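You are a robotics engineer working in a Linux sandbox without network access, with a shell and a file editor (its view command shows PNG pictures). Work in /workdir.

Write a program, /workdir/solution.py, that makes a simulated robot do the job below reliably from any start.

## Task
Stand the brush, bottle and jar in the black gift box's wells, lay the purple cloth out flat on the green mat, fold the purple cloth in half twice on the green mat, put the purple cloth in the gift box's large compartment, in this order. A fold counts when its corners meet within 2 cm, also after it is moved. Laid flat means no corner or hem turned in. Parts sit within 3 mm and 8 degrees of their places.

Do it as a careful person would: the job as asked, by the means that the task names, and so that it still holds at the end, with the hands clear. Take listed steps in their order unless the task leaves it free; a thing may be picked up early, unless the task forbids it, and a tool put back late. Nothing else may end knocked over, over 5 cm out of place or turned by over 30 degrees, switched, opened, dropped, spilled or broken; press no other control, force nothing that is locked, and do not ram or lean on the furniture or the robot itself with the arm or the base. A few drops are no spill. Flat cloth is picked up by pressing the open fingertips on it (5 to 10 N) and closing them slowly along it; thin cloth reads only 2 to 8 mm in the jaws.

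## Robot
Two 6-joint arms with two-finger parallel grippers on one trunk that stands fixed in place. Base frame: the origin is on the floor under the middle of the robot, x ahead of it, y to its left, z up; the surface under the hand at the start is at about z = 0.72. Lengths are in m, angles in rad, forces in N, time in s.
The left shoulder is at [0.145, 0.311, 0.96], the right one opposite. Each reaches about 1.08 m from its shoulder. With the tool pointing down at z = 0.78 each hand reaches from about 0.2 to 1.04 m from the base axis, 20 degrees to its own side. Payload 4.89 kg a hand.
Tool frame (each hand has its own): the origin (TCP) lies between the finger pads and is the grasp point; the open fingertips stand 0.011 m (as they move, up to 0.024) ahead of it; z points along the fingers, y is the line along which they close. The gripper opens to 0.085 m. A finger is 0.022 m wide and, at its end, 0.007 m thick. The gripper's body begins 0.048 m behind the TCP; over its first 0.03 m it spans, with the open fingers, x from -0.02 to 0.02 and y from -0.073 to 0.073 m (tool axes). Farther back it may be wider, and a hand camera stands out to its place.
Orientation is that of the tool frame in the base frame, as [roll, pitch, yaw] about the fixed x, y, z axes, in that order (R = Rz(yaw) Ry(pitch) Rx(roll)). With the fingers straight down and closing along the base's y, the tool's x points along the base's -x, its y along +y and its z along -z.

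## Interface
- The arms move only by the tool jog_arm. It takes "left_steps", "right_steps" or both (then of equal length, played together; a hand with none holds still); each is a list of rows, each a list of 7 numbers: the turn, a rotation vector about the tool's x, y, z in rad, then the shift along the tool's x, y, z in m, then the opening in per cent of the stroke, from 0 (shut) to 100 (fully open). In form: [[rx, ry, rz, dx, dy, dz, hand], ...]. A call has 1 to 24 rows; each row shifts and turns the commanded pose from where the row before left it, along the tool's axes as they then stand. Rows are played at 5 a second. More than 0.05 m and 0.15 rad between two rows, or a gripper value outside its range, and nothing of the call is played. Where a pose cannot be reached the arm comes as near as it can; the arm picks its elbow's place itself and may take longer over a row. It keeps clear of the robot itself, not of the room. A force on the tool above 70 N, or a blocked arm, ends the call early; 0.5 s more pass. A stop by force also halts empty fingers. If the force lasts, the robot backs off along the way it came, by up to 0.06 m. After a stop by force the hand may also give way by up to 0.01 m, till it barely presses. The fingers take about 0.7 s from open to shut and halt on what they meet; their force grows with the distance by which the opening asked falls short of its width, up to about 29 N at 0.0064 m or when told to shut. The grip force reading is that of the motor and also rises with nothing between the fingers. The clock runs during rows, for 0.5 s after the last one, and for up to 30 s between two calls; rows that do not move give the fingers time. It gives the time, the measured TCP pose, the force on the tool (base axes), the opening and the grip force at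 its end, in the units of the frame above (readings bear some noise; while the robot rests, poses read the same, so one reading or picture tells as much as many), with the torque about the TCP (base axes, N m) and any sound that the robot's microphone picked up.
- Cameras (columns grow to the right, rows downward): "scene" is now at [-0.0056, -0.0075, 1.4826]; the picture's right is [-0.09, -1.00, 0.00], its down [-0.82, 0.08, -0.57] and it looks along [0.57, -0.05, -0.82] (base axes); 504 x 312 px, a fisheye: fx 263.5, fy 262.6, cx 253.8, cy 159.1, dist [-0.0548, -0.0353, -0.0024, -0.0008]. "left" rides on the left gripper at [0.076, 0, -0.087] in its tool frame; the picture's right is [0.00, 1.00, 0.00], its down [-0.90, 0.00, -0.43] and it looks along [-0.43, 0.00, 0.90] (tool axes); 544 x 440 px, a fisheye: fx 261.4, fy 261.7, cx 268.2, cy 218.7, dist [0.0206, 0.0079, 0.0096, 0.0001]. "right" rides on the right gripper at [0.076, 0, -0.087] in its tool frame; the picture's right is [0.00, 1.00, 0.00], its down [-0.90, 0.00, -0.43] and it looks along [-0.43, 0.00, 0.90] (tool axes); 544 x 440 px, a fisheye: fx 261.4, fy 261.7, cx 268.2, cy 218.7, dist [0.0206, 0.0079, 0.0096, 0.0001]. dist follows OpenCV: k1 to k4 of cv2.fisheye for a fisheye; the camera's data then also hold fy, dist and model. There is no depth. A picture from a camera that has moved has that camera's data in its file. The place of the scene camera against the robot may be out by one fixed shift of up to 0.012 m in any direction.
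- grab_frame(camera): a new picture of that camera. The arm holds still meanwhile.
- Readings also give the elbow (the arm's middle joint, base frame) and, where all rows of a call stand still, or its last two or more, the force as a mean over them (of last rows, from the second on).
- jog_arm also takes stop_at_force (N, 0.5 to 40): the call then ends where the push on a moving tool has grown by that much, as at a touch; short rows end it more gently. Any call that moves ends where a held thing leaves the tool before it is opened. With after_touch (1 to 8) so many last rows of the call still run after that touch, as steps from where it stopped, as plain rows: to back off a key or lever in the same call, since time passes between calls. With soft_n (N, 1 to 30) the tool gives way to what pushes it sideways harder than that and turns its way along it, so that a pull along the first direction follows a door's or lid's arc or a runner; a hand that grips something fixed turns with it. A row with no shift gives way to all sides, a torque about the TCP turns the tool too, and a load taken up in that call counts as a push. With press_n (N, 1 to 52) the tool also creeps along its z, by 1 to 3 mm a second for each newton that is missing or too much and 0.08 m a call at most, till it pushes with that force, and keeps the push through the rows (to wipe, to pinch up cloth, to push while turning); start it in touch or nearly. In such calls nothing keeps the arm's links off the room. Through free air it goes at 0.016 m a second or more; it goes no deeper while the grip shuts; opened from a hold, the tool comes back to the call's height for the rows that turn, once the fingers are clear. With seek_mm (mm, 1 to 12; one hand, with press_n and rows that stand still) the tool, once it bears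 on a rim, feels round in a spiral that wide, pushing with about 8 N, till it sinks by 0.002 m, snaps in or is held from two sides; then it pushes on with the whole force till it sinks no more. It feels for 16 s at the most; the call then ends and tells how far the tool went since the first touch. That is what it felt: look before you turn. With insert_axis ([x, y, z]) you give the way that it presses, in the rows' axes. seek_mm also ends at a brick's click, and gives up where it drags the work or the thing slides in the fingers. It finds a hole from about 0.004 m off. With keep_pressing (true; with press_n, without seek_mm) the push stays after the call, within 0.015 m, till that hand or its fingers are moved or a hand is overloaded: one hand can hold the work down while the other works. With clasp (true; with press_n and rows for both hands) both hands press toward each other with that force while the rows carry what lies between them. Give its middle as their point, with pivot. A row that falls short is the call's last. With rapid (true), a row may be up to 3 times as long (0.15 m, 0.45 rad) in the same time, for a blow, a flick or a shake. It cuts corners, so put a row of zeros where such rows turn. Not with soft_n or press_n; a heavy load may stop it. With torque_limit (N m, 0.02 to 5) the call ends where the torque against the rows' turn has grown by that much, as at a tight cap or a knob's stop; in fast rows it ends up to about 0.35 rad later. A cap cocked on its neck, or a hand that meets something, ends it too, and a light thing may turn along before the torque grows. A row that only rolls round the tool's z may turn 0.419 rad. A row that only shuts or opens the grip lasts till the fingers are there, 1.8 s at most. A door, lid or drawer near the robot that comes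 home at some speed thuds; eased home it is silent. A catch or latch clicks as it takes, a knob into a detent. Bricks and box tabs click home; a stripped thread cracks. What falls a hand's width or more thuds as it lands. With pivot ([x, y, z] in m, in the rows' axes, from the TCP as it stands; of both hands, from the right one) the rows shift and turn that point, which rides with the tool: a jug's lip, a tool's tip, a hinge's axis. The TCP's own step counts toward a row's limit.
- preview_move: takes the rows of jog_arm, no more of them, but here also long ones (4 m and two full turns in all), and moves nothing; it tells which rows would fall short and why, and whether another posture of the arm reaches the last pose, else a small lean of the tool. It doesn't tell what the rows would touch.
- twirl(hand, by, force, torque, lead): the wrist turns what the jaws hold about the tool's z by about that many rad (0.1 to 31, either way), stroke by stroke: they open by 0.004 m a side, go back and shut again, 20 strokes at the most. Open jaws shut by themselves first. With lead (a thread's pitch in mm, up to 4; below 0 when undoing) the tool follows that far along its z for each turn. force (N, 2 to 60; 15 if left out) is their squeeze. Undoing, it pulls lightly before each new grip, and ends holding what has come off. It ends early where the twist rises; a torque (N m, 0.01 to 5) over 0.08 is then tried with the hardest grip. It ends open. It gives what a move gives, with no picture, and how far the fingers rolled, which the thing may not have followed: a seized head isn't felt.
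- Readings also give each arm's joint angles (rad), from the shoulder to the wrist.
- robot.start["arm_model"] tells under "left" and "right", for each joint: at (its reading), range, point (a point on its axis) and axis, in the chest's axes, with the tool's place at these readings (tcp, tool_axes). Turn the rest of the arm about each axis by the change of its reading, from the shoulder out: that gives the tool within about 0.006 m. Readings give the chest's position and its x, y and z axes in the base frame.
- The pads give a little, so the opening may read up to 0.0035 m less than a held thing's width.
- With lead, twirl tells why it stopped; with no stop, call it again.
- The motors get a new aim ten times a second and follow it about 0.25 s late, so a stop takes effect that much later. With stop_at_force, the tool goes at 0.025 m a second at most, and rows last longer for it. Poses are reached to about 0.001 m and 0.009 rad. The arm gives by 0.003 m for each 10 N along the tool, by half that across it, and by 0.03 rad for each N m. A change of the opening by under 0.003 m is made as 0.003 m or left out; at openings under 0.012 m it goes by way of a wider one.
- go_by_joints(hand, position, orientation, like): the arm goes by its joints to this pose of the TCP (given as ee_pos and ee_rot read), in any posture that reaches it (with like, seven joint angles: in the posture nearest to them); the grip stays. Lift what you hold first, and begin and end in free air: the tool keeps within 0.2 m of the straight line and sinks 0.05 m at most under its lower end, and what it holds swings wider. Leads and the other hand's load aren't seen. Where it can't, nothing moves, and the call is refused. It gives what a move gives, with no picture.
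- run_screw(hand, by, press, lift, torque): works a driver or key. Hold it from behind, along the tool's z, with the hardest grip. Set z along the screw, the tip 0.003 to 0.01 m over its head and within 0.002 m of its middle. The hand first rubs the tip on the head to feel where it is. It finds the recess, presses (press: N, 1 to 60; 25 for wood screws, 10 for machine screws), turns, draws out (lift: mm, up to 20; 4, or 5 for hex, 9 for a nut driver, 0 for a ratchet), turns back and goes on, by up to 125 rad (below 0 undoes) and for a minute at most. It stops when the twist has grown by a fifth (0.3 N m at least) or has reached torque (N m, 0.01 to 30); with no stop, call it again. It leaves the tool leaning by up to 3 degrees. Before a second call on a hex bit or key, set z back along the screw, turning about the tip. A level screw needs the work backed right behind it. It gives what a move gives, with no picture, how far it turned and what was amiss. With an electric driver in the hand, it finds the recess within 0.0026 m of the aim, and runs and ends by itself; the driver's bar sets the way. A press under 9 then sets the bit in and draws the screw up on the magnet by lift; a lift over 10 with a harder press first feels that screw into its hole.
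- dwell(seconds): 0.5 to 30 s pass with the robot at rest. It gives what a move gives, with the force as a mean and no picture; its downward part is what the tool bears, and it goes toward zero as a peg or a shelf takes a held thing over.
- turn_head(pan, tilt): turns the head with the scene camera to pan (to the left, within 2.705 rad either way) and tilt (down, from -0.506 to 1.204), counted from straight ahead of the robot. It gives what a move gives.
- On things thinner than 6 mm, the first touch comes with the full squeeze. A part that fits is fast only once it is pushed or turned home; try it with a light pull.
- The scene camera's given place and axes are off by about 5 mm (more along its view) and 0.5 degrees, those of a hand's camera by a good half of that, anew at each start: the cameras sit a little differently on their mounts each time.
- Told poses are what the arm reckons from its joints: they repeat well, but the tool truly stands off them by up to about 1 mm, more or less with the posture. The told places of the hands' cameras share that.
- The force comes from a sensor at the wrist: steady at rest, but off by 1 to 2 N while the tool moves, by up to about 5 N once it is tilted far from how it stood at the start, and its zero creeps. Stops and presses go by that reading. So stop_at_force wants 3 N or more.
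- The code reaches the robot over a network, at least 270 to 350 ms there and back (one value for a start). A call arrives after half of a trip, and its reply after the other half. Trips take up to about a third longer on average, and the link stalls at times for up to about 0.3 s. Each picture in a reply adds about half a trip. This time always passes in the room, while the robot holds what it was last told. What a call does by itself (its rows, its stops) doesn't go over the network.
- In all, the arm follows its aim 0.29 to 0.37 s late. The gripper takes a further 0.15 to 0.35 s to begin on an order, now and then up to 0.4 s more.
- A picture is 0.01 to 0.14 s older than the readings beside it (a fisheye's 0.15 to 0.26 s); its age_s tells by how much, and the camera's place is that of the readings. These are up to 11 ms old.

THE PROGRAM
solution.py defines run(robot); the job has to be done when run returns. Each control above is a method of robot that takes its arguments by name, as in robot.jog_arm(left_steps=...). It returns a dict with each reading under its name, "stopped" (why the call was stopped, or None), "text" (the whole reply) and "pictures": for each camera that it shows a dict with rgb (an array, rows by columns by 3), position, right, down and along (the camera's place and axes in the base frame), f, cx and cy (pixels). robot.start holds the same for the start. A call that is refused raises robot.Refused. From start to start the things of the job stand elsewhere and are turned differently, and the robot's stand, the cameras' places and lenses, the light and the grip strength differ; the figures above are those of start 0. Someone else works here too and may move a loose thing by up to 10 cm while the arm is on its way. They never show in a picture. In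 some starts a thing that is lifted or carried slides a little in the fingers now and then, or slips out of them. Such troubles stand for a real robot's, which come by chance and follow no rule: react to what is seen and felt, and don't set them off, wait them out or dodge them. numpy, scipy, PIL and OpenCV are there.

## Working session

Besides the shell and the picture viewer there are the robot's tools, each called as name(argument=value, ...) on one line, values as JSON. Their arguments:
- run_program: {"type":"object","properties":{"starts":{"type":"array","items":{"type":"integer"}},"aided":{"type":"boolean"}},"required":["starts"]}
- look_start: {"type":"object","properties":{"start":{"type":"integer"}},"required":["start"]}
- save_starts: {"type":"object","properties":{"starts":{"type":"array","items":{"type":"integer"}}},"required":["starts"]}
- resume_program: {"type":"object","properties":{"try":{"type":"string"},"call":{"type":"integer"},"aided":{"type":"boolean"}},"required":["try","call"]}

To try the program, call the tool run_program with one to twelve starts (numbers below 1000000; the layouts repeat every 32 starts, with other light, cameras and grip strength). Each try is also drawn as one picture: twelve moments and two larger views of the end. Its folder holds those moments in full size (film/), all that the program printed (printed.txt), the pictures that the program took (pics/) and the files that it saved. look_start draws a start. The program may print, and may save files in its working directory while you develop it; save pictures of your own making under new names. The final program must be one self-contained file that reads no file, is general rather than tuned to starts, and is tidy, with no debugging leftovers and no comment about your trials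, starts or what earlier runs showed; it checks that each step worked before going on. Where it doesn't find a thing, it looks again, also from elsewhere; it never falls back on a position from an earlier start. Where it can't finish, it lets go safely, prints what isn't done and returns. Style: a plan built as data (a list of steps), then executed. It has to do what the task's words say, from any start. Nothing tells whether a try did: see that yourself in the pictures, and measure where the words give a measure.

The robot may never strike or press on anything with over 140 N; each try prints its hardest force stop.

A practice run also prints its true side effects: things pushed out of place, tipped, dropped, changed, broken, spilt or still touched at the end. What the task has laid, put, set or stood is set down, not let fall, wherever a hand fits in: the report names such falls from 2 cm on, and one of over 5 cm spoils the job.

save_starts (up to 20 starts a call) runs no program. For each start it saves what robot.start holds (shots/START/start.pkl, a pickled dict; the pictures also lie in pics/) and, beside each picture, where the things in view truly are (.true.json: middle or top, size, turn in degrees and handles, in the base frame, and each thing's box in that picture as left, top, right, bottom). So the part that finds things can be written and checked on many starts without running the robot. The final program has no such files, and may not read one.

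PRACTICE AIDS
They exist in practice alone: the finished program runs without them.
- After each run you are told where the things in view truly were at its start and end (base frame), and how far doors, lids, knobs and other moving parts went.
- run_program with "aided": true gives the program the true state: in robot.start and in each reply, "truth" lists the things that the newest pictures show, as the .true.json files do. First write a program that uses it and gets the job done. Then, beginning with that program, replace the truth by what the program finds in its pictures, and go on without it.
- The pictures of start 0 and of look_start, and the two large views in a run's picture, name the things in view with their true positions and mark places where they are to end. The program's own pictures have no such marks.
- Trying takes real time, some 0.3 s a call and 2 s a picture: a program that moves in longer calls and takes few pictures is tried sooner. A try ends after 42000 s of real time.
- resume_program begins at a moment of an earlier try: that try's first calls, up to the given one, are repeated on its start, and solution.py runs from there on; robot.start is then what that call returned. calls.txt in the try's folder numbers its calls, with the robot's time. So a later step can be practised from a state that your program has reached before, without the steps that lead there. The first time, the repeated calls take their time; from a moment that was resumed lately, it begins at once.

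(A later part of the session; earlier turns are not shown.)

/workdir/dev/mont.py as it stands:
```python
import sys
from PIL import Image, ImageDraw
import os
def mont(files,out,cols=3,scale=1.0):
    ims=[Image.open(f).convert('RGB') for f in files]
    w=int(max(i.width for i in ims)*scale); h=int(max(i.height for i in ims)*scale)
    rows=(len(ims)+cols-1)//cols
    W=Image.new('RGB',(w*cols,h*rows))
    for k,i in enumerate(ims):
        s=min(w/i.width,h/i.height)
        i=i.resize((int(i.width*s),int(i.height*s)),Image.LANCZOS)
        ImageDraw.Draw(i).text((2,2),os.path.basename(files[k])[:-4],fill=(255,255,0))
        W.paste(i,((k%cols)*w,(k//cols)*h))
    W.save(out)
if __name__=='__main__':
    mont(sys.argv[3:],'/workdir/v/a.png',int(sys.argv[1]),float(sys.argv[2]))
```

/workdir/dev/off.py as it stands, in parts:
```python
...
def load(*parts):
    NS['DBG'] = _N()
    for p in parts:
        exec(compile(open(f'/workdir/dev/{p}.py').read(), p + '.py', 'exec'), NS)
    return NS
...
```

View /workdir/v/a.png

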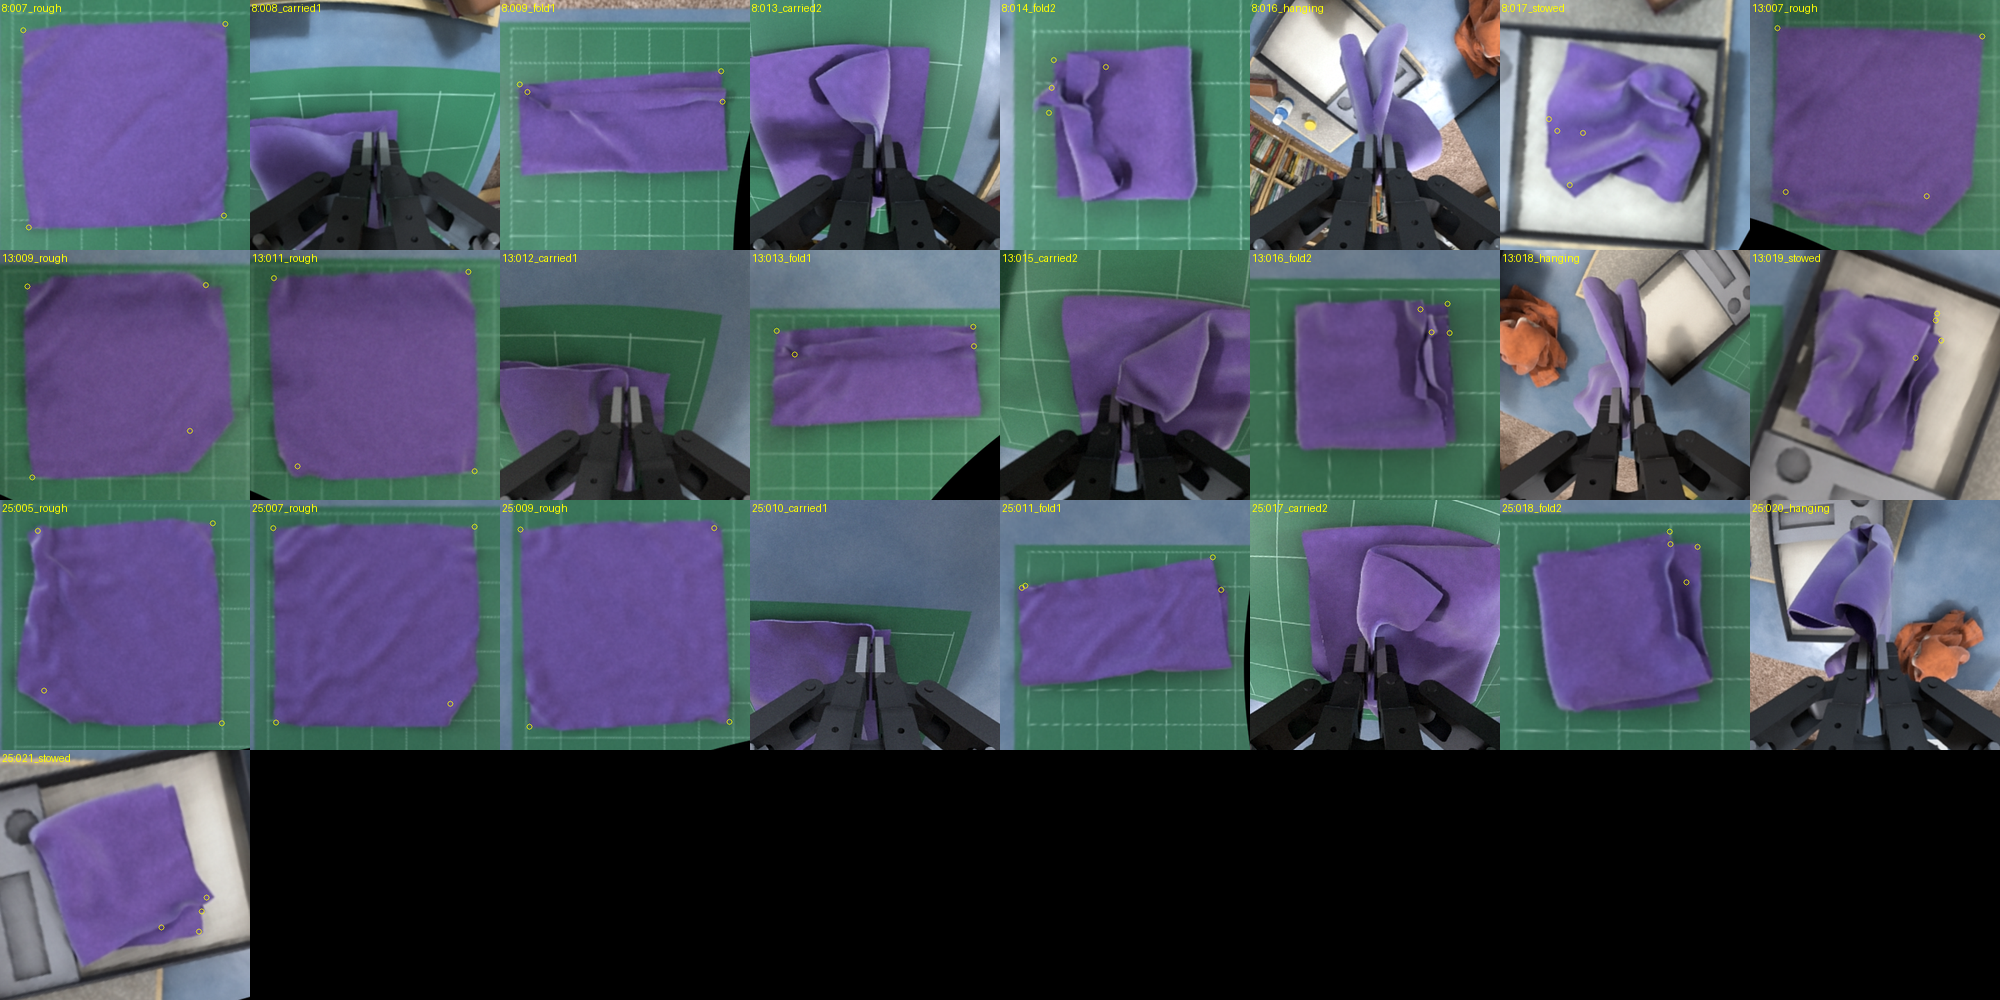

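```bash
cd /workdir; cp solution.py dev/sol_013.py; cat > solution.py <<'E'
import time, os
def run(robot):
    t0 = time.time()
    for _ in range(6):
        robot.dwell(seconds=2)
    print(os.getcwd(), round(t0) % 10000, round(time.time()) % 10000, [k for k in robot.start if 'joint' not in k and 'left' not in k and 'right' not in k])
E
for s in 8 25 13; do grep -n "grab_frame" runs/013_start$s/calls.txt | awk 'NR>=39 && NR<=46' | cut -c1-110; echo; done; cat dev/core.py | sed -n 1,75p
```

```text
141:141 327.4 s grab_frame
156:156 359.0 s grab_frame
165:165 380.3 s grab_frame
167:167 387.1 s grab_frame
168:168 387.5 s grab_frame
176:176 404.2 s grab_frame
178:178 409.0 s grab_frame
182:182 418.0 s grab_frame

146:146 344.9 s grab_frame
156:156 367.9 s grab_frame
165:165 390.3 s grab_frame
167:167 396.9 s grab_frame
168:168 397.4 s grab_frame
176:176 413.9 s grab_frame
178:178 419.0 s grab_frame
183:183 430.3 s grab_frame

141:141 340.8 s grab_frame
156:156 371.7 s grab_frame
165:165 392.7 s grab_frame
168:168 401.4 s grab_frame
169:169 401.9 s grab_frame
179:179 424.0 s grab_frame
188:188 444.9 s grab_frame
190:190 452.1 s grab_frame

import contextlib
import copy
import itertools
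from collections import namedtuple

import cv2
import numpy as np
from scipy import ndimage, optimize
from scipy.spatial.transform import Rotation

HANDS = ("left", "right")
OTHER = {"left": "right", "right": "left"}
TABLE = 0.72
UP = np.array([0.0, 0.0, 1.0])


class Trouble(Exception):
    """A step did not work out and has to be taken up again."""


# ---------------------------------------------------------------- geometry

def unit(v):
    v = np.asarray(v, float)
    return v / (np.linalg.norm(v) + 1e-12)


def length(v):
    return float(np.linalg.norm(v))


def wrap(angle, period=2 * np.pi):
    return (angle + period / 2) % period - period / 2


def heading(angle):
    return np.array([np.cos(angle), np.sin(angle)])


def bearing(v):
    return float(np.arctan2(v[1], v[0]))


def leftward(v):
    return np.array([-v[1], v[0]])


def turned(vector):
    return Rotation.from_rotvec(vector).as_matrix()


def at_height(xy, z):
    xy = np.asarray(xy, float)
    return np.concatenate([xy, np.full(xy.shape[:-1] + (1,), z)], -1)


class Frame:
    """A place with three axes."""

    def __init__(self, place, axes):
        self.place, self.axes = np.asarray(place, float), np.asarray(axes, float)

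    def __call__(self, points):
        return np.asarray(points, float) @ self.axes.T + self.place

    def __mul__(self, other):
        return Frame(self(other.place), self.axes @ other.axes)

    def inverse(self):
        return Frame(-self.place @ self.axes, self.axes.T)

    def nudged(self, change):
        """Shifted by the first three numbers and turned by the last three, in the base's axes."""
        return Frame(self.place + change[:3], turned(change[3:]) @ self.axes)
```

resume_program(try="013_start8", call=3, aided=true)

```text
start 8: the program ran to its end; ended at 21 s after 6 calls; force stops 0; side effects: none; picture: runs/014_start8/film.png
truly, at the start (base frame, m): black gift box middle [0.733, 0.214, 0.743], turned 86.0 degrees; velvet brush middle [0.896, 0.095, 0.743], turned -147.0 degrees; cleaner bottle middle [0.894, 0.18, 0.766], turned -3.0 degrees; stylus gel jar middle [0.899, 0.253, 0.74], turned -101.0 degrees; purple cloth middle [0.455, -0.531, 0.737], its own corners [[0.56, -0.538, 0.766], [0.45, -0.533, 0.721], [0.385, -0.631, 0.721], [0.499, -0.439, 0.721]], 24% lying open; green mat top [0.76, -0.21, 0.72], turned 90.0 degrees; gift box's large compartment top [0.73, 0.169, 0.732], turned 86.0 degrees; paperback book middle [0.528, 0.68, 0.93], turned 90.0 degrees; paperback book middle [0.533, 0.682, 0.906], turned 94.0 degrees; paperback book middle [0.528, 0.677, 0.879], turned 91.0 degrees; paperback book middle [0.528, 0.678, 0.852], turned 91.0 degrees; orange t-shirt middle [0.459, 0.402, 0.752], its own corners (two of the hem, then the upper outer ends) [[0.455, 0.481, 0.721], [0.463, 0.409, 0.721], [0.361, 0.353, 0.721], [0.536, 0.457, 0.721]], the middle of its top edge [0.437, 0.318, 0.725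], 20% lying open
truly, at the end (base frame, m): black gift box middle [0.733, 0.214, 0.743], turned 86.0 degrees; velvet brush middle [0.896, 0.095, 0.743], turned -147.0 degrees; cleaner bottle middle [0.894, 0.18, 0.766], turned -3.0 degrees; stylus gel jar middle [0.899, 0.253, 0.74], turned -101.0 degrees; purple cloth middle [0.455, -0.531, 0.737], its own corners [[0.56, -0.538, 0.766], [0.45, -0.533, 0.721], [0.385, -0.631, 0.721], [0.499, -0.439, 0.721]], 24% lying open; green mat top [0.76, -0.21, 0.72], turned 90.0 degrees; gift box's large compartment top [0.73, 0.169, 0.732], turned 86.0 degrees; paperback book middle [0.528, 0.68, 0.93], turned 90.0 degrees; paperback book middle [0.533, 0.682, 0.906], turned 94.0 degrees; paperback book middle [0.528, 0.677, 0.879], turned 91.0 degrees; paperback book middle [0.528, 0.678, 0.852], turned 91.0 degrees; orange t-shirt middle [0.459, 0.402, 0.752], its own corners (two of the hem, then the upper outer ends) [[0.455, 0.481, 0.721], [0.463, 0.409, 0.721], [0.361, 0.353, 0.721], [0.536, 0.457, 0.721]], the middle of its top edge [0.437, 0.318, 0.725], 20% lying open
/workdir/runs/014_start8 2220 2246 ['stopped', 'text', 't', 'chest position', 'chest axes', 'head pan, tilt', 'taken', 'truth', 'pictures', 'arm_model']
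```

resume_program(try="013_start25", call=3, aided=true)

```text
start 25: the program ran to its end; ended at 24 s after 6 calls; force stops 0; side effects: none; picture: runs/015_start25/film.png
truly, at the start (base frame, m): black gift box middle [0.492, -0.672, 0.743], turned 102.0 degrees; velvet brush middle [0.357, -0.424, 0.743], turned -135.0 degrees; cleaner bottle middle [0.308, -0.692, 0.766], turned 123.0 degrees; stylus gel jar middle [0.33, -0.549, 0.74], turned 147.0 degrees; purple cloth middle [0.672, 0.102, 0.74], its own corners [[0.561, 0.078, 0.721], [0.658, 0.106, 0.721], [0.776, 0.203, 0.721], [0.645, 0.035, 0.743]], 21% lying open; green mat top [0.44, -0.19, 0.72], turned -90.0 degrees; gift box's large compartment top [0.501, -0.716, 0.732], turned 102.0 degrees; care set board middle [0.44, -0.572, 0.724], turned -92.0 degrees
truly, at the end (base frame, m): black gift box middle [0.492, -0.672, 0.743], turned 102.0 degrees; velvet brush middle [0.357, -0.424, 0.743], turned -135.0 degrees; cleaner bottle middle [0.308, -0.692, 0.766], turned 123.0 degrees; stylus gel jar middle [0.33, -0.549, 0.74], turned 147.0 degrees; purple cloth middle [0.672, 0.102, 0.74], its own corners [[0.561, 0.078, 0.721], [0.658, 0.106, 0.721], [0.776, 0.203, 0.721], [0.645, 0.035, 0.743]], 21% lying open; green mat top [0.44, -0.19, 0.72], turned -90.0 degrees; gift box's large compartment top [0.501, -0.716, 0.732], turned 102.0 degrees
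/workdir/runs/015_start25 2308 2336 ['stopped', 'text', 't', 'chest position', 'chest axes', 'head pan, tilt', 'taken', 'truth', 'pictures', 'arm_model']
```

```bash
cd /workdir; for s in 16 19 20 25; do echo == $s; grep -E "mat \[|stopped|SHORT|held up|hem v|heap v|kite v|rough v|TROUBLE" runs/013_start$s/log.txt | grep -v "has been moved" | awk '!/heap v/ || !seen++' | cut -c1-330 | head -24; done; python dev/grid.py 013 200 'kite|hem|rough' 16,19,20,31
```

```text
== 16
   8.7 mat [ 0.754 -0.388] out [ 1. -0.] box 0.7634575963020325 [ 0.719 -0.003  0.728]
 101.3 heap v 21 open 0.3 top 52 sides [107 158 211 153] [[-175, -356, 2], [-282, -359, 1], [-398, -466, 1], [-306, -276, 1]]
 132.8 kite v 23 open 0.39 top 38 sides [172 172 161 187] [[-282, -27, 12], [-332, 137, 4], [-284, 302, 1], [-228, 152, 22]]
 176.4 hem v 25 open 0.49 top 40 sides [212 178 285 233] [[-108, 77, 1], [-233, 248, 2], [-154, 407, 3], [-319, 175, 4]]
 192.5 hem v 27 open 0.49 top 40 sides [212 178 285 233] [[-108, 77, 1], [-233, 248, 2], [-154, 407, 3], [-319, 175, 4]]
 203.9 SHORT {'left': (array([ 0.614, -0.019,  0.776, -2.26 ,  0.04 , -0.038]), array([ 0.608, -0.015,  0.759, -2.262,  0.   ,  0.   ])), 'right': (array([ 0.504, -0.202,  0.759, -1.407,  0.001,  0.002]), array([ 0.505, -0.203,  0.759, -1.407,  0.   ,  0.   ]))} t: 203.9
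 214.5 stopped stopped in row 3 (left hand): the held thing left the tool; the commanded pose is now the measured one
 263.9 SHORT {'left': (array([ 0.292, -0.068,  0.755, -1.734,  0.009,  0.01 ]), array([ 0.289, -0.069,  0.754, -1.731,  0.   ,  0.   ])), 'right': (array([ 0.312, -0.307,  0.762, -0.871, -0.001, -0.001]), array([ 0.289, -0.307,  0.754, -0.877,  0.   ,  0.   ]))} t: 263.9
 263.9 TROUBLE an arm was held up on its way
 303.7 kite v 33 open 0.32 top 60 sides [185 123 134 173] [[-276, -36, 3], [-260, 147, 24], [-333, 244, 5], [-254, 136, 1]]
 379.1 kite v 37 open 0.32 top 41 sides [181 128 212  73] [[-287, 246, 5], [-358, 80, 1], [-274, -16, 8], [-330, 188, 12]]
 425.6 hem v 39 open 0.66 top 38 sides [258 237 169 205] [[-294, 372, 7], [-336, 118, 19], [-100, 134, 3], [-101, 303, 9]]
 468.9 SHORT {'left': (array([ 0.288, -0.073,  0.755, -2.395, -0.002, -0.001]), array([ 0.289, -0.074,  0.754, -2.394,  0.   ,  0.   ])), 'right': (array([ 0.31 , -0.302,  0.761, -0.957,  0.   ,  0.003]), array([ 0.289, -0.302,  0.754, -0.958,  0.   ,  0.   ]))} t: 468.9
 468.9 TROUBLE an arm was held up on its way
 479.8 hem v 43 open 0.85 top 33 sides [271 254 266 264] [[-514, 340, 1], [-478, 71, 6], [-224, 63, 6], [-250, 328, 5]]
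 529.1 hem v 47 open 0.87 top 33 sides [279 271 239 234] [[-362, 369, 1], [-372, 91, 21], [-102, 82, 1], [-133, 319, 5]]
 570.4 SHORT {'left': (array([ 0.291, -0.078,  0.754, -2.288,  0.003,  0.001]), array([ 0.289, -0.077,  0.754, -2.293,  0.   ,  0.   ])), 'right': (array([ 0.307, -0.299,  0.761, -0.849, -0.   , -0.   ]), array([ 0.289, -0.299,  0.754, -0.848,  0.   ,  0.   ]))} t: 570.4
 581.3 hem v 51 open 0.86 top 33 sides [228 258 258 238] [[-473, 310, 1], [-479, 82, 7], [-222, 58, 2], [-235, 316, 5]]
== 19
   8.7 mat [ 0.802 -0.364] out [ 1. -0.] box 0.7242231369018555 [ 0.717 -0.044  0.728]
 101.3 heap v 21 open 0.29 top 56 sides [140 132 204 163] [[-81, -284, 7], [-219, -309, 1], [-282, -425, 1], [-234, -227, 1]]
 303.3 kite v 69 open 0.22 top 55 sides [ 33 173  84 160] [[-326, -16, 14], [-348, 5, 2], [-396, 171, 11], [-438, 98, 13]]
 338.4 TROUBLE the purple cloth does not come flat
 350.2 SHORT {'right': (array([ 0.62 , -0.054,  0.778, -0.709,  0.009,  0.015]), array([ 0.618, -0.056,  0.772, -0.711,  0.   ,  0.   ]))} t: 350.2
 355.8 stopped stopped in row 3 (right hand): the held thing left the tool; the commanded pose is now the measured one
 381.6 kite v 73 open 0.31 top 39 sides [ 95 194 145 134] [[-314, 233, 29], [-379, 170, 1], [-399, -21, 31], [-387, 122, 9]]
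 388.2 SHORT {'left': (array([ 0.484, -0.168,  0.773,  0.446,  0.016, -0.037]), array([ 0.481, -0.161,  0.76 ,  0.445,  0.   ,  0.   ]))} t: 388.2
 398.4 SHORT {'left': (array([ 0.479, -0.157,  0.768,  0.449,  0.003, -0.022]), array([ 0.478, -0.153,  0.76 ,  0.445,  0.   ,  0.   ]))} t: 398.4
 404.4 TROUBLE the fingers missed the purple cloth
 452.8 kite v 76 open 0.34 top 58 sides [189 135 204 150] [[-325, 7, 44], [-386, 186, 34], [-264, 243, 23], [-421, 114, 1]]
 458.4 SHORT {'left': (array([ 0.528, -0.147,  0.771, -0.66 ,  0.021,  0.019]), array([ 0.525, -0.149,  0.76 , -0.657,  0.   ,  0.   ]))} t: 458.4
 471.9 stopped stopped in row 10 (left hand): the held thing left the tool; the commanded pose is now the measured one
 490.3 stopped stopped in row 17 (left hand): the held thing left the tool; the commanded pose is now the measured one
 490.3 TROUBLE it slipped from the fingers
 506.1 SHORT {'right': (array([ 0.515, -0.031,  0.771, -0.181,  0.02 ,  0.033]), array([ 0.514, -0.035,  0.76 , -0.188,  0.   ,  0.   ]))} t: 506.1
 536.9 TROUBLE the purple cloth does not trail from the hand
 566.3 stopped stopped in row 4 (right hand): the force on the tool passed its limit at 70 N (the readings are from after the stop); the commande
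 592.8 SHORT {'right': (array([ 0.445, -0.413,  0.768,  0.037,  0.007,  0.009]), array([ 0.442, -0.414,  0.76 ,  0.039,  0.   ,  0.   ]))} t: 592.8
 597.5 kite v 86 open 0.45 top 43 sides [263 186 203 236] [[-213, 258, 1], [-438, 122, 2], [-346, -36, 34], [-423, 150, 5]]
== 20
   9.4 mat [ 0.7486 -0.2116] out [0.9999 0.0106] box 0.7383919358253479 [0.6586 0.0534 0.728 ]
 100.3 heap v 21 open 0.19 top 80 sides [115 127 193 100] [[-140, -325, 6], [-254, -308, 1], [-347, -395, 2], [-212, -256, 1]]
 139.0 kite v 25 open 0.29 top 51 sides [ 57 164 203 202] [[-230, -349, 25], [-266, -311, 2], [-238, -149, 9], [-409, -258, 2]]
 161.6 SHORT {'left': (array([ 0.479, -0.424,  0.756, -0.495,  0.119, -0.092]), array([ 0.479, -0.425,  0.763, -0.498,  0.129, -0.103]))} t: 161.6
 188.6 hem v 27 open 0.38 top 58 sides [144 240 255 230] [[-53, -191, 14], [-195, -210, 1], [-105, 13, 1], [-281, -171, 2]]
 231.9 SHORT {'left': (array([ 0.326, -0.26 ,  0.766, -2.605,  0.006, -0.003]), array([ 0.299, -0.26 ,  0.754, -2.599,  0.   ,  0.   ])), 'right': (array([ 0.334, -0.413,  0.766, -0.868,  0.003,  0.002]), array([ 0.301, -0.413,  0.754, -0.872,  0.   ,  0.   ]))} t: 231.9
 231.9 TROUBLE an arm was held up on its way
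 273.5 kite v 33 open 0.46 top 36 sides [164 196 169 213] [[-252, -42, 1], [-362, -162, 23], [-297, -346, 9], [-390, -204, 10]]
 291.0 TROUBLE the purple cloth slipped from the fingers
 302.0 stopped stopped in row 4 (right hand): the force on the tool passed its limit at 78 N (the readings are from after the stop) (hand on the 
 302.0 TROUBLE an arm was held up on its way
 305.8 SHORT {'right': (array([ 0.502, -0.428,  1.179,  0.005, -0.009,  0.042]), array([ 0.5 , -0.42,  1.18,  0.  ,  0.  ,  0.  ]))} t: 305.8
 307.4 SHORT {'left': (array([ 0.459, -0.383,  1.214, -2.018,  0.223, -0.454]), array([ 0.46 , -0.374,  1.217, -1.998,  0.225, -0.447]))} t: 307.4
 310.8 stopped stopped in row 3 (left hand): the force on the tool passed its limit at 70 N (the readings are from after the stop); the commanded
 310.8 TROUBLE an arm was held up on its way
 315.9 SHORT {'left': (array([ 0.46 , -0.382,  1.214, -2.011,  0.218, -0.436]), array([ 0.46 , -0.374,  1.217, -1.977,  0.225, -0.447]))} t: 315.9
 319.4 stopped stopped in row 4 (right hand): the force on the tool passed its limit at 82 N (the readings are from after the stop) (hand on the 
 319.4 TROUBLE an arm was held up on its way
 324.1 SHORT {'right': (array([ 0.503, -0.428,  1.178, -0.005, -0.014,  0.035]), array([ 0.5 , -0.42,  1.18,  0.  ,  0.  ,  0.  ]))} t: 324.1
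 325.6 SHORT {'left': (array([ 0.461, -0.384,  1.214, -1.983,  0.223, -0.454]), array([ 0.46 , -0.374,  1.217, -1.955,  0.225, -0.447]))} t: 325.6
 327.6 stopped stopped in row 5 (right hand): the force on the tool passed its limit at 70 N (the readings are from after the stop); the commande
 329.1 stopped stopped in row 4 (right hand): the force on the tool passed its limit at 70 N (the readings are from after the stop) (hand on the 
 329.1 TROUBLE an arm was held up on its way
 332.8 SHORT {'right': (array([ 0.503, -0.425,  1.181,  0.022, -0.008,  0.047]), array([ 0.5 , -0.42,  1.18,  0.  ,  0.  ,  0.  ]))} t: 332.8
== 25
  10.6 mat [ 0.43  -0.182] out [1. 0.] box 0.7256051898002625 [ 0.48  -0.647  0.728]
 104.4 heap v 21 open 0.21 top 74 sides [101 153 214  97] [[131, -260, 1], [228, -288, 1], [346, -385, 1], [215, -217, 23]]
 135.2 kite v 23 open 0.32 top 40 sides [ 76 193 113 172] [[59, -412, 8], [93, -344, 5], [68, -153, 1], [122, -252, 12]]
 174.7 hem v 25 open 0.39 top 42 sides [169 254 171 147] [[222, -323, 4], [97, -210, 3], [251, -8, 5], [251, -179, 1]]
 224.2 hem v 29 open 0.75 top 25 sides [184 165 254 250] [[122, -358, 1], [-34, -260, 1], [-75, -100, 1], [179, -115, 3]]
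 273.5 rough v 33 open 0.9 top 17 sides [230 260 288 252] [[171, -159, 5], [-59, -150, 1], [-106, 106, 1], [182, 93, 1]]
 273.5 hem v 33 open 0.9 top 17 sides [230 260 288 252] [[171, -159, 5], [-59, -150, 1], [-106, 106, 1], [182, 93, 1]]
 308.4 stopped stopped in row 7 (right hand): the force on the tool passed its limit at 70 N (the readings are from after the stop); the commande
 337.6 rough v 37 open 0.94 top 15 sides [252 257 290 280] [[-93, -180, 1], [-66, 71, 1], [189, 106, 1], [187, -184, 2]]
 337.6 hem v 37 open 0.94 top 15 sides [252 257 290 280] [[-93, -180, 1], [-66, 71, 1], [189, 106, 1], [187, -184, 2]]
 389.9 rough v 41 open 0.97 top 11 sides [280 279 284 288] [[-117, 102, 1], [162, 80, 10], [160, -199, 2], [-124, -186, 1]]
(2000, 800)
```

View /workdir/v/a.png

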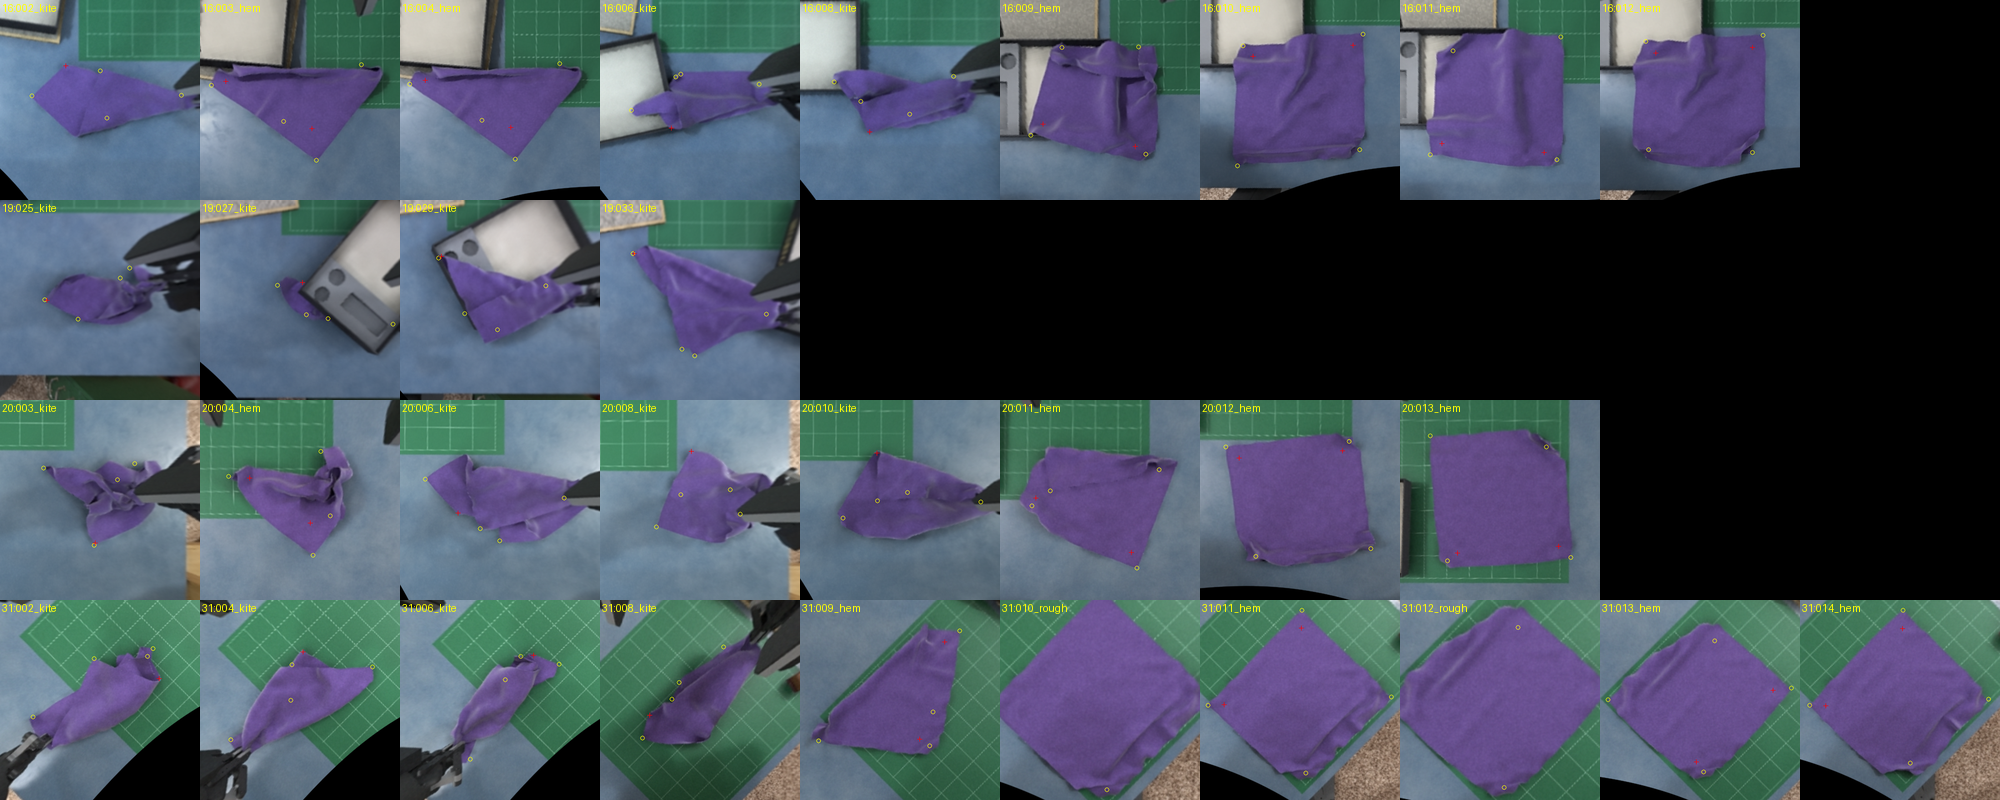

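```bash
cd /workdir; ls runs/013_start19/film runs/013_start19/pics | head -30; python - <<'E'
import pickle,glob,numpy as np,json
for s in range(32):
    names={}
    for f in glob.glob(f'shots/{s}/pics/*.true.json')+glob.glob(f'shots/{s}/*.true.json'):
        d=json.load(open(f)); d=d if isinstance(d,list) else d.get('things',d)
        for t in d: names[t['name']]=t.get('centre',t.get('top'))
    if s in (0,4,19,20,25,31): print(s,{k:v for k,v in names.items() if k not in('velvet brush','cleaner bottle','stylus gel jar')})
E
python dev/mont.py 3 1.0 $(for s in 19 20 25; do ls runs/013_start$s/film/*.png | head -1; done) $(for s in 19 20 25; do ls runs/013_start$s/pics/*scene.png | sed -n 2p; done) $(for s in 19 20 25; do ls runs/013_start$s/pics/*scene.png | sed -n 3p; done); sed -n '/^ 29[0-9]\./,/^ 33/p' runs/013_start25/log.txt | cut -c1-260; grep -n " 30[0-9]\.[0-9] s" runs/013_start25/calls.txt | cut -c1-150
```

```text
runs/013_start19/film:
00_0s.png
01_16s.png
02_62s.png
03_92s.png
04_105s.png
05_135s.png
06_194s.png
07_243s.png
08_310s.png
09_389s.png
10_547s.png
11_639s.png

runs/013_start19/pics:
000_left.json
000_left.png
000_right.json
000_right.png
000_scene.json
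000_scene.png
003_scene.json
003_scene.png
005_scene.json
005_scene.png
007_scene.json
007_scene.png
011_left.json
011_left.png
014_left.json
0 {'black gift box': [0.73, 0.13, 0.743], 'purple cloth': [0.537, -0.596, 0.741], 'green mat': [0.76, -0.26, 0.72], "gift box's large compartment": [0.73, 0.085, 0.732], 'paperback book': [0.528, 0.628, 0.852], 'orange t-shirt': [0.459, 0.352, 0.752]}
4 {'black gift box': [0.513, -0.368, 0.743], 'purple cloth': [0.636, 0.308, 0.742], 'green mat': [0.44, 0.01, 0.72], "gift box's large compartment": [0.515, -0.323, 0.732], 'care set board': [0.458, -0.366, 0.724], 'orange t-shirt': [0.741, -0.602, 0.752]}
19 {'black gift box': [0.73, -0.039, 0.743], 'purple cloth': [0.58, -0.675, 0.74], 'green mat': [0.81, -0.36, 0.72], "gift box's large compartment": [0.731, -0.084, 0.732], 'paperback book': [0.578, 0.528, 0.852], 'orange t-shirt': [0.509, 0.252, 0.752]}
20 {'black gift box': [0.675, 0.063, 0.743], 'purple cloth': [0.501, -0.531, 0.743], 'green mat': [0.76, -0.21, 0.72], "gift box's large compartment": [0.674, 0.018, 0.732], 'care set board': [0.762, 0.168, 0.724], 'orange t-shirt': [0.459, 0.402, 0.752]}
25 {'black gift box': [0.492, -0.672, 0.743], 'purple cloth': [0.672, 0.102, 0.74], 'green mat': [0.44, -0.19, 0.72], "gift box's large compartment": [0.501, -0.716, 0.732], 'care set board': [0.44, -0.572, 0.724]}
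31 {'black gift box': [0.901, -0.123, 0.743], 'purple cloth': [0.527, 0.383, 0.739], 'green mat': [0.587, 0.035, 0.72], "gift box's large compartment": [0.922, -0.083, 0.732]}
 293.6      nip left [ 0.74 -2.37  0.    0.  ] from 0.046 holds 0.0027 True
 300.4      nip right [ 0.74 -0.75 -0.   -0.01] from 0.046 holds 0.0 False
 308.4 stopped stopped in row 7 (right hand): the force on the tool passed its limit at 70 N (the readings are from after the stop); the commande
 310.0      nip right [ 0.74 -0.75 -0.   -0.  ] from 0.057999999999999996 holds 0.0019 True
 315.9      span 0.197 0.207
 315.9      taut left opening 0.0032 [[9, 11, -15], [10, -208, -28]]
 315.9      taut right opening 0.0019 [[10, -2, -29], [9, 217, -16]]
 337.6 rough v 37 open 0.94 top 15 sides [252 257 290 280] [[-93, -180, 1], [-66, 71, 1], [189, 106, 1], [187, -184, 2]]
126:126 300.4 s jog_arm
127:127 302.7 s jog_arm
128:128 304.1 s jog_arm
129:129 306.1 s jog_arm
130:130 308.4 s jog_arm
```

View /workdir/v/a.png

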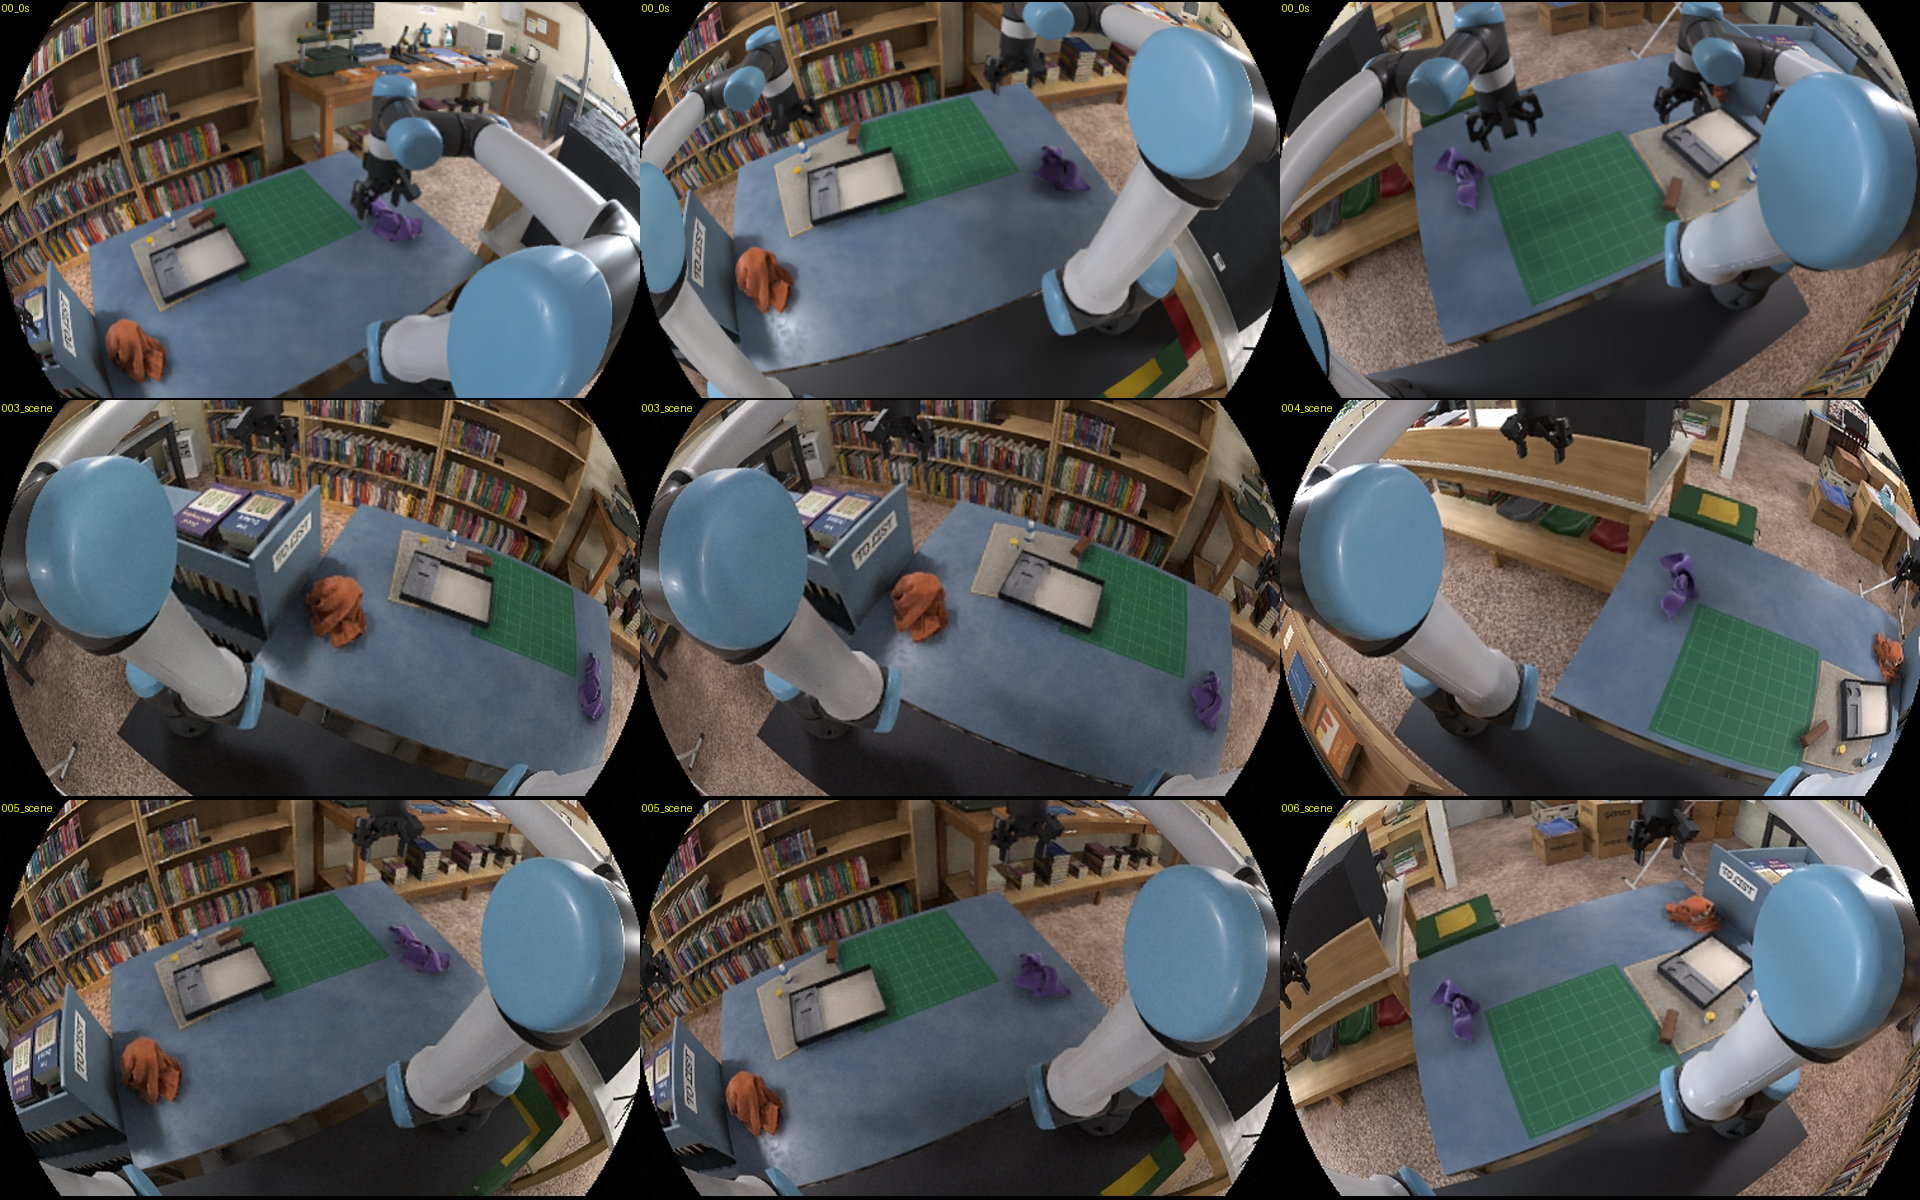

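```bash
cd /workdir
for s in 4 8 9 10 13 16 19 20 21 25 27 31; do echo -n "$s $(grep -m1 -o "'pin': ., 'unpinch': ., 'two': 0.53, 'corner': ([0-9., ]*)" runs/013_start$s/log.txt | cut -c1-8,36-) : "; grep "nip " runs/013_start$s/log.txt | sed -E 's/.*from (0\.0[0-9][0-9])[0-9]* holds ([0-9.e-]+) .*/\1 \2/' | awk '{printf "%d:%.1f ", $1*1000+0.5, $2*1000}'; echo; done; sed -n 75,130p dev/core.py; cat t/mock.py | head -70
```

```text
4 'pin': 1, 'corner': (0.009, 0.046) : 
8 'pin': 1, 'corner': (0.009, 0.046) : 42:3.5 42:2.9 46:2.9 46:0.0 57:8.4 46:1.7 46:3.2 46:2.0 46:2.9 46:2.0 46:1.2 57:9.9 38:2.0 38:2.3 38:3.2 42:3.5 48:3.5 
9 'pin': 0, 'corner': (0.013, 0.042) : 
10 'pin': 1, 'corner': (0.013, 0.042) : 42:1.6 42:6.1 46:3.8 46:2.6 
13 'pin': 1, 'corner': (0.009, 0.046) : 42:6.1 42:3.5 46:3.5 46:2.0 42:2.3 42:2.0 46:2.0 46:2.3 46:2.3 46:0.0 57:3.2 46:2.0 46:2.3 38:2.3 38:2.9 42:4.3 48:4.9 
16 'pin': 0, 'corner': (0.009, 0.046) : 42:9.7 42:2.3 46:0.0 57:4.3 46:2.3 42:2.0 42:5.1 42:1.6 42:2.7 46:2.0 46:3.5 46:2.3 46:2.0 46:2.0 46:2.3 46:2.3 46:2.3 
19 'pin': 1, 'corner': (0.013, 0.042) : 42:6.1 42:2.3 42:0.0 54:4.3 42:0.0 54:0.0 42:0.0 54:2.0 42:0.0 54:4.1 42:0.0 54:3.2 42:1.2 54:4.1 42:0.3 54:2.9 
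20 'pin': 1, 'corner': (0.013, 0.042) : 42:4.7 42:0.0 54:3.7 46:3.7 46:3.1 42:5.3 42:3.7 42:3.7 42:2.5 42:2.5 42:2.5 42:2.5 42:0.0 54:2.5 42:1.9 42:2.8 42:2.5 42:1.9 
21 'pin': 0, 'corner': (0.009, 0.046) : 
25 'pin': 1, 'corner': (0.009, 0.046) : 42:3.5 42:2.4 46:1.9 46:1.9 46:2.7 46:3.2 46:2.7 46:0.0 57:1.9 46:2.7 46:2.4 28:1.6 28:2.7 38:2.4 42:4.3 54:3.2 42:3.5 48:3.2 
27 'pin': 1, 'corner': (0.013, 0.042) : 
31 'pin': 0, 'corner': (0.013, 0.042) : 42:1.7 42:9.2 42:2.7 42:3.1 42:5.4 42:3.1 42:2.0 42:2.4 42:2.4 42:0.0 54:2.0 42:0.0 54:2.4 42:2.0 42:2.4 42:2.0 42:1.7 42:2.4 

    def tilt(self):
        return float(np.arccos(np.clip(self.axes[2, 2], -1, 1)))


def pose(xy, z, yaw=0.0, lean=(0.0, 0.0)):
    """A hand's pose: its place, the way its camera faces, and the way its fingers lean off plumb."""
    return np.array([xy[0], xy[1], z, yaw, lean[0], lean[1]], float)


def shifted(q, xy=(0.0, 0.0), z=0.0, yaw=0.0):
    return q + pose(xy, z, yaw)


def frame_of(q):
    return Frame(q[:3], turned([q[5], -q[4], 0.0]) @ turned(UP * q[3]) @ np.diag([-1.0, 1.0, -1.0]))


def pose_of(frame):
    along = frame.axes[:, 2]
    lean = unit(along[:2]) * np.arccos(np.clip(-along[2], -1, 1))
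    plumb = turned([-lean[1], lean[0], 0.0]) @ frame.axes
    return pose(frame.place, frame.place[2], bearing(-plumb[:2, 0]), lean)


def refine(misfit, start, steps, rounds, scale=np.inf):
    """Gauss-Newton on misfit(x), which counts less and less beyond `scale`."""
    x = np.array(start, float)
    for _ in range(rounds):
        now = misfit(x)
        slopes = np.stack([misfit(x + step) - now for step in np.diag(steps)], 1)
        weights = 1 / np.sqrt(1 + (now / scale) ** 2)
        change = np.linalg.lstsq(slopes * weights[:, None], -now * weights, rcond=1e-4)[0]
        x += change / max(1.0, np.abs(change).max() / 12) * steps
        if np.abs(change).max() < 0.1:
            break
    return x


# ---------------------------------------------------------------- cameras

class View:
    """One fisheye picture with its camera's place."""

    ANGLES = np.linspace(0.0, 1.35, 1400)

    def __init__(self, picture, opening=None):
        self.rgb = np.ascontiguousarray(picture["rgb"])
        self.place = np.array(picture["position"], float)
        self.axes = np.array([picture["right"], picture["down"], picture["along"]], float).T
        self.focal = np.array([picture["f"], picture.get("fy", picture["f"])], float)
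        self.middle = np.array([picture["cx"], picture["cy"]], float)
        self.dist = np.array(picture.get("dist", np.zeros(4)), float)
        self.opening = opening

    def remounted(self, error):
"""dry run of the cloth steps on a kinematic stand-in (no physics)"""
import sys, os, pickle, json, glob
import numpy as np
sys.path.insert(0,'/workdir/t')
os.makedirs('/tmp/mock_start4',exist_ok=True); os.chdir('/tmp/mock_start4')
src=open('/workdir/solution.py').read(); exec(compile(src,'solution.py','exec'),globals())
def truth_of(s):
    T={}
    for f in glob.glob(f'/workdir/shots/{s}/pics/*.true.json'):
        j=json.load(open(f))
        for t in (j if isinstance(j,list) else j['things']): T[t['name']]=t
    return T
class Mock:
    class Refused(Exception): pass
    def __init__(s,n):
        s.start=pickle.load(open(f'/workdir/shots/{n}/start.pkl','rb')); s.r={k:v for k,v in s.start.items() if k!='pictures'}; s.worst=(9,); s.lean=0; s.short=0
    def reply(s,**k): return dict(s.r,text='',**k)
    def frame(s,h): return Frame(s.r[h+'_ee_pos'],Rotation.from_euler('xyz',s.r[h+'_ee_rot']).as_matrix())
    def jog_arm(s,**k):
        stopped=None; hands=[h for h in HANDS if h+'_steps' in k]
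        for i in range(len(k[hands[0]+'_steps'])):
            for h in hands:
                row=np.array(k[h+'_steps'][i]); m=3 if k.get('rapid') else 1
                if length(row[:3])>0.15*m and not (length(row[:2])<1e-6 and abs(row[2])<0.419) or length(row[3:6])>0.05*m or not -1e-9<=row[6]<=100+1e-9: raise s.Refused(str(row))
                old=s.frame(h); f=old*Frame(row[3:6],turned(row[:3])); op=row[6]*0.00085
                if 'stop_at_force' in k and (f(UP*fingertip(op))[2]<TABLE+0.001 or f.place[2]>0.95 and i>2): stopped='touch'
                s.r[h+'_ee_pos']=f.place; s.r[h+'_ee_rot']=Rotation.from_matrix(f.axes).as_euler('xyz')
                s.r[h+'_opening']=max(op,0.007); s.r[h+'_grasp_force']=20*(op==0)
                dy=wrap(pose_of(f)[3]-pose_of(old)[3]-s.arms.posture(h,pose_of(f))[0]+s.arms.posture(h,pose_of(old))[0])
                j=list(s.r[h+'_joint angles']); j[6]+=dy*(1 if h=='left' else -1); s.r[h+'_joint angles']=j
                s.lean=max(s.lean,length(pose_of(f)[4:])); s.short=max(s.short,s.arms.stretch(h,pose_of(f)))
            a=s.arms.apart({h:pose_of(s.frame(h)) for h in HANDS}); s.worst=min(s.worst,(round(a,3),traceback.extract_stack()[-5].name,traceback.extract_stack()[-6].name))
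            if a<0 and os.environ.get('W'): print(round(a,3),traceback.extract_stack()[-5].name,traceback.extract_stack()[-6].name,[pose_of(s.frame(h)).round(2).tolist() for h in HANDS])
            s.r['t']+=0.2
            if stopped: break
        s.r['t']+=1
        return s.reply(stopped=stopped)
    def grab_frame(s,camera): return s.reply(pictures=s.start['pictures'],stopped=None)
    def turn_head(s,**k): return s.reply(stopped=None)
def poly(c,pts,room): 
    P=np.array([c+room.out*a+room.left*b for a,b in pts]); return Outline(np.vstack([np.linspace(a,b,40,endpoint=False) for a,b in zip(P,np.roll(P,-1,0))]),False)
def setup(n):
    T=truth_of(n); r=Mock(n); room=Workplace(r); r.arms=room.arms; b=T['black gift box']; DBG.arms=room.arms; DBG.truth=T
    room.box=Frame(np.array(b['centre'])-UP*0.015,turned(UP*np.radians(b['yaw']))); room.mat=np.array(T['green mat']['top'][:2])
    room.to_box=max([heading(np.radians(T['green mat']['yaw'])+k*np.pi/2) for k in range(4)],key=lambda w:w@(room.box.place[:2]-room.mat))
    room.out=max(leftward(room.to_box),-leftward(room.to_box),key=lambda w:w[0]); room.left=leftward(room.out)
    room.box_hand='left' if room.to_box@room.left>0 else 'right'; room.middle=0.55-room.mat@room.out
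    return T,r,room
if __name__=='__main__':
  for n in map(int,sys.argv[1:]):
    T,r,room=setup(n); H=Pincher(room); S=Spreader(H); F=Folder(H); V['cap']=1e9; t0=time.time()
    for p in PARTS: room.parts[p.name]=Fitter(room).seat(p)
    h=SIDE/2; sq=[(h,h),(-h,h),(-h,-h),(h,-h)]; sg=1 if room.box_hand=='left' else -1
    script=[lambda xy:poly(np.array(T['purple cloth']['centre'][:2]),[(0.1,0),(0,0.06),(-0.07,0),(0,-0.08)],room)]*2+[
      lambda xy:poly(xy,[(0,-0.3*sg),(0.06,-0.05*sg),(0,0.03*sg),(-0.06,-0.05*sg)],room),
      lambda xy:poly(xy,[(-0.06,0),(0.14,-0.19),(0.14,0.19)],room),
      lambda xy:poly(xy,[(0.1,h),(-0.13,h),(-0.13,-h),(0.1,-h)],room),
      lambda xy:poly(xy,sq,room),lambda xy:poly(S.mat_spot(),[(h,h),(0,h),(0,-h),(h,-h)],room),
      lambda xy:poly(S.mat_spot(),[(h,h*sg),(0,h*sg),(0,0),(h,0)],room),lambda xy:poly(xy,np.array(sq)/2,room)]
    cloth_outline=lambda views,near,*a,**k: script.pop(0)(np.array(near[:2]))
    st=Pincher.still_there; Pincher.still_there=lambda s,*a: st(s,*a) or True; room.find_box=lambda h:None
    try:
        o=S.lay_flat(); o=F.fold_once(o); o=F.fold_again(o); F.stow(o); res='ok'
    except Trouble as t: res=str(t)
    except IndexError: res='script ran out'
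    Pincher.still_there=st
    print(n,res,len(script),'t',round(r.r['t']),'apart',r.worst,'lean',round(r.lean,2),'short',round(r.short,3),'work',S.work_spot().round(2),'mat',room.mat.round(2),S.mat_spot().round(2),round(time.time()-t0))
```

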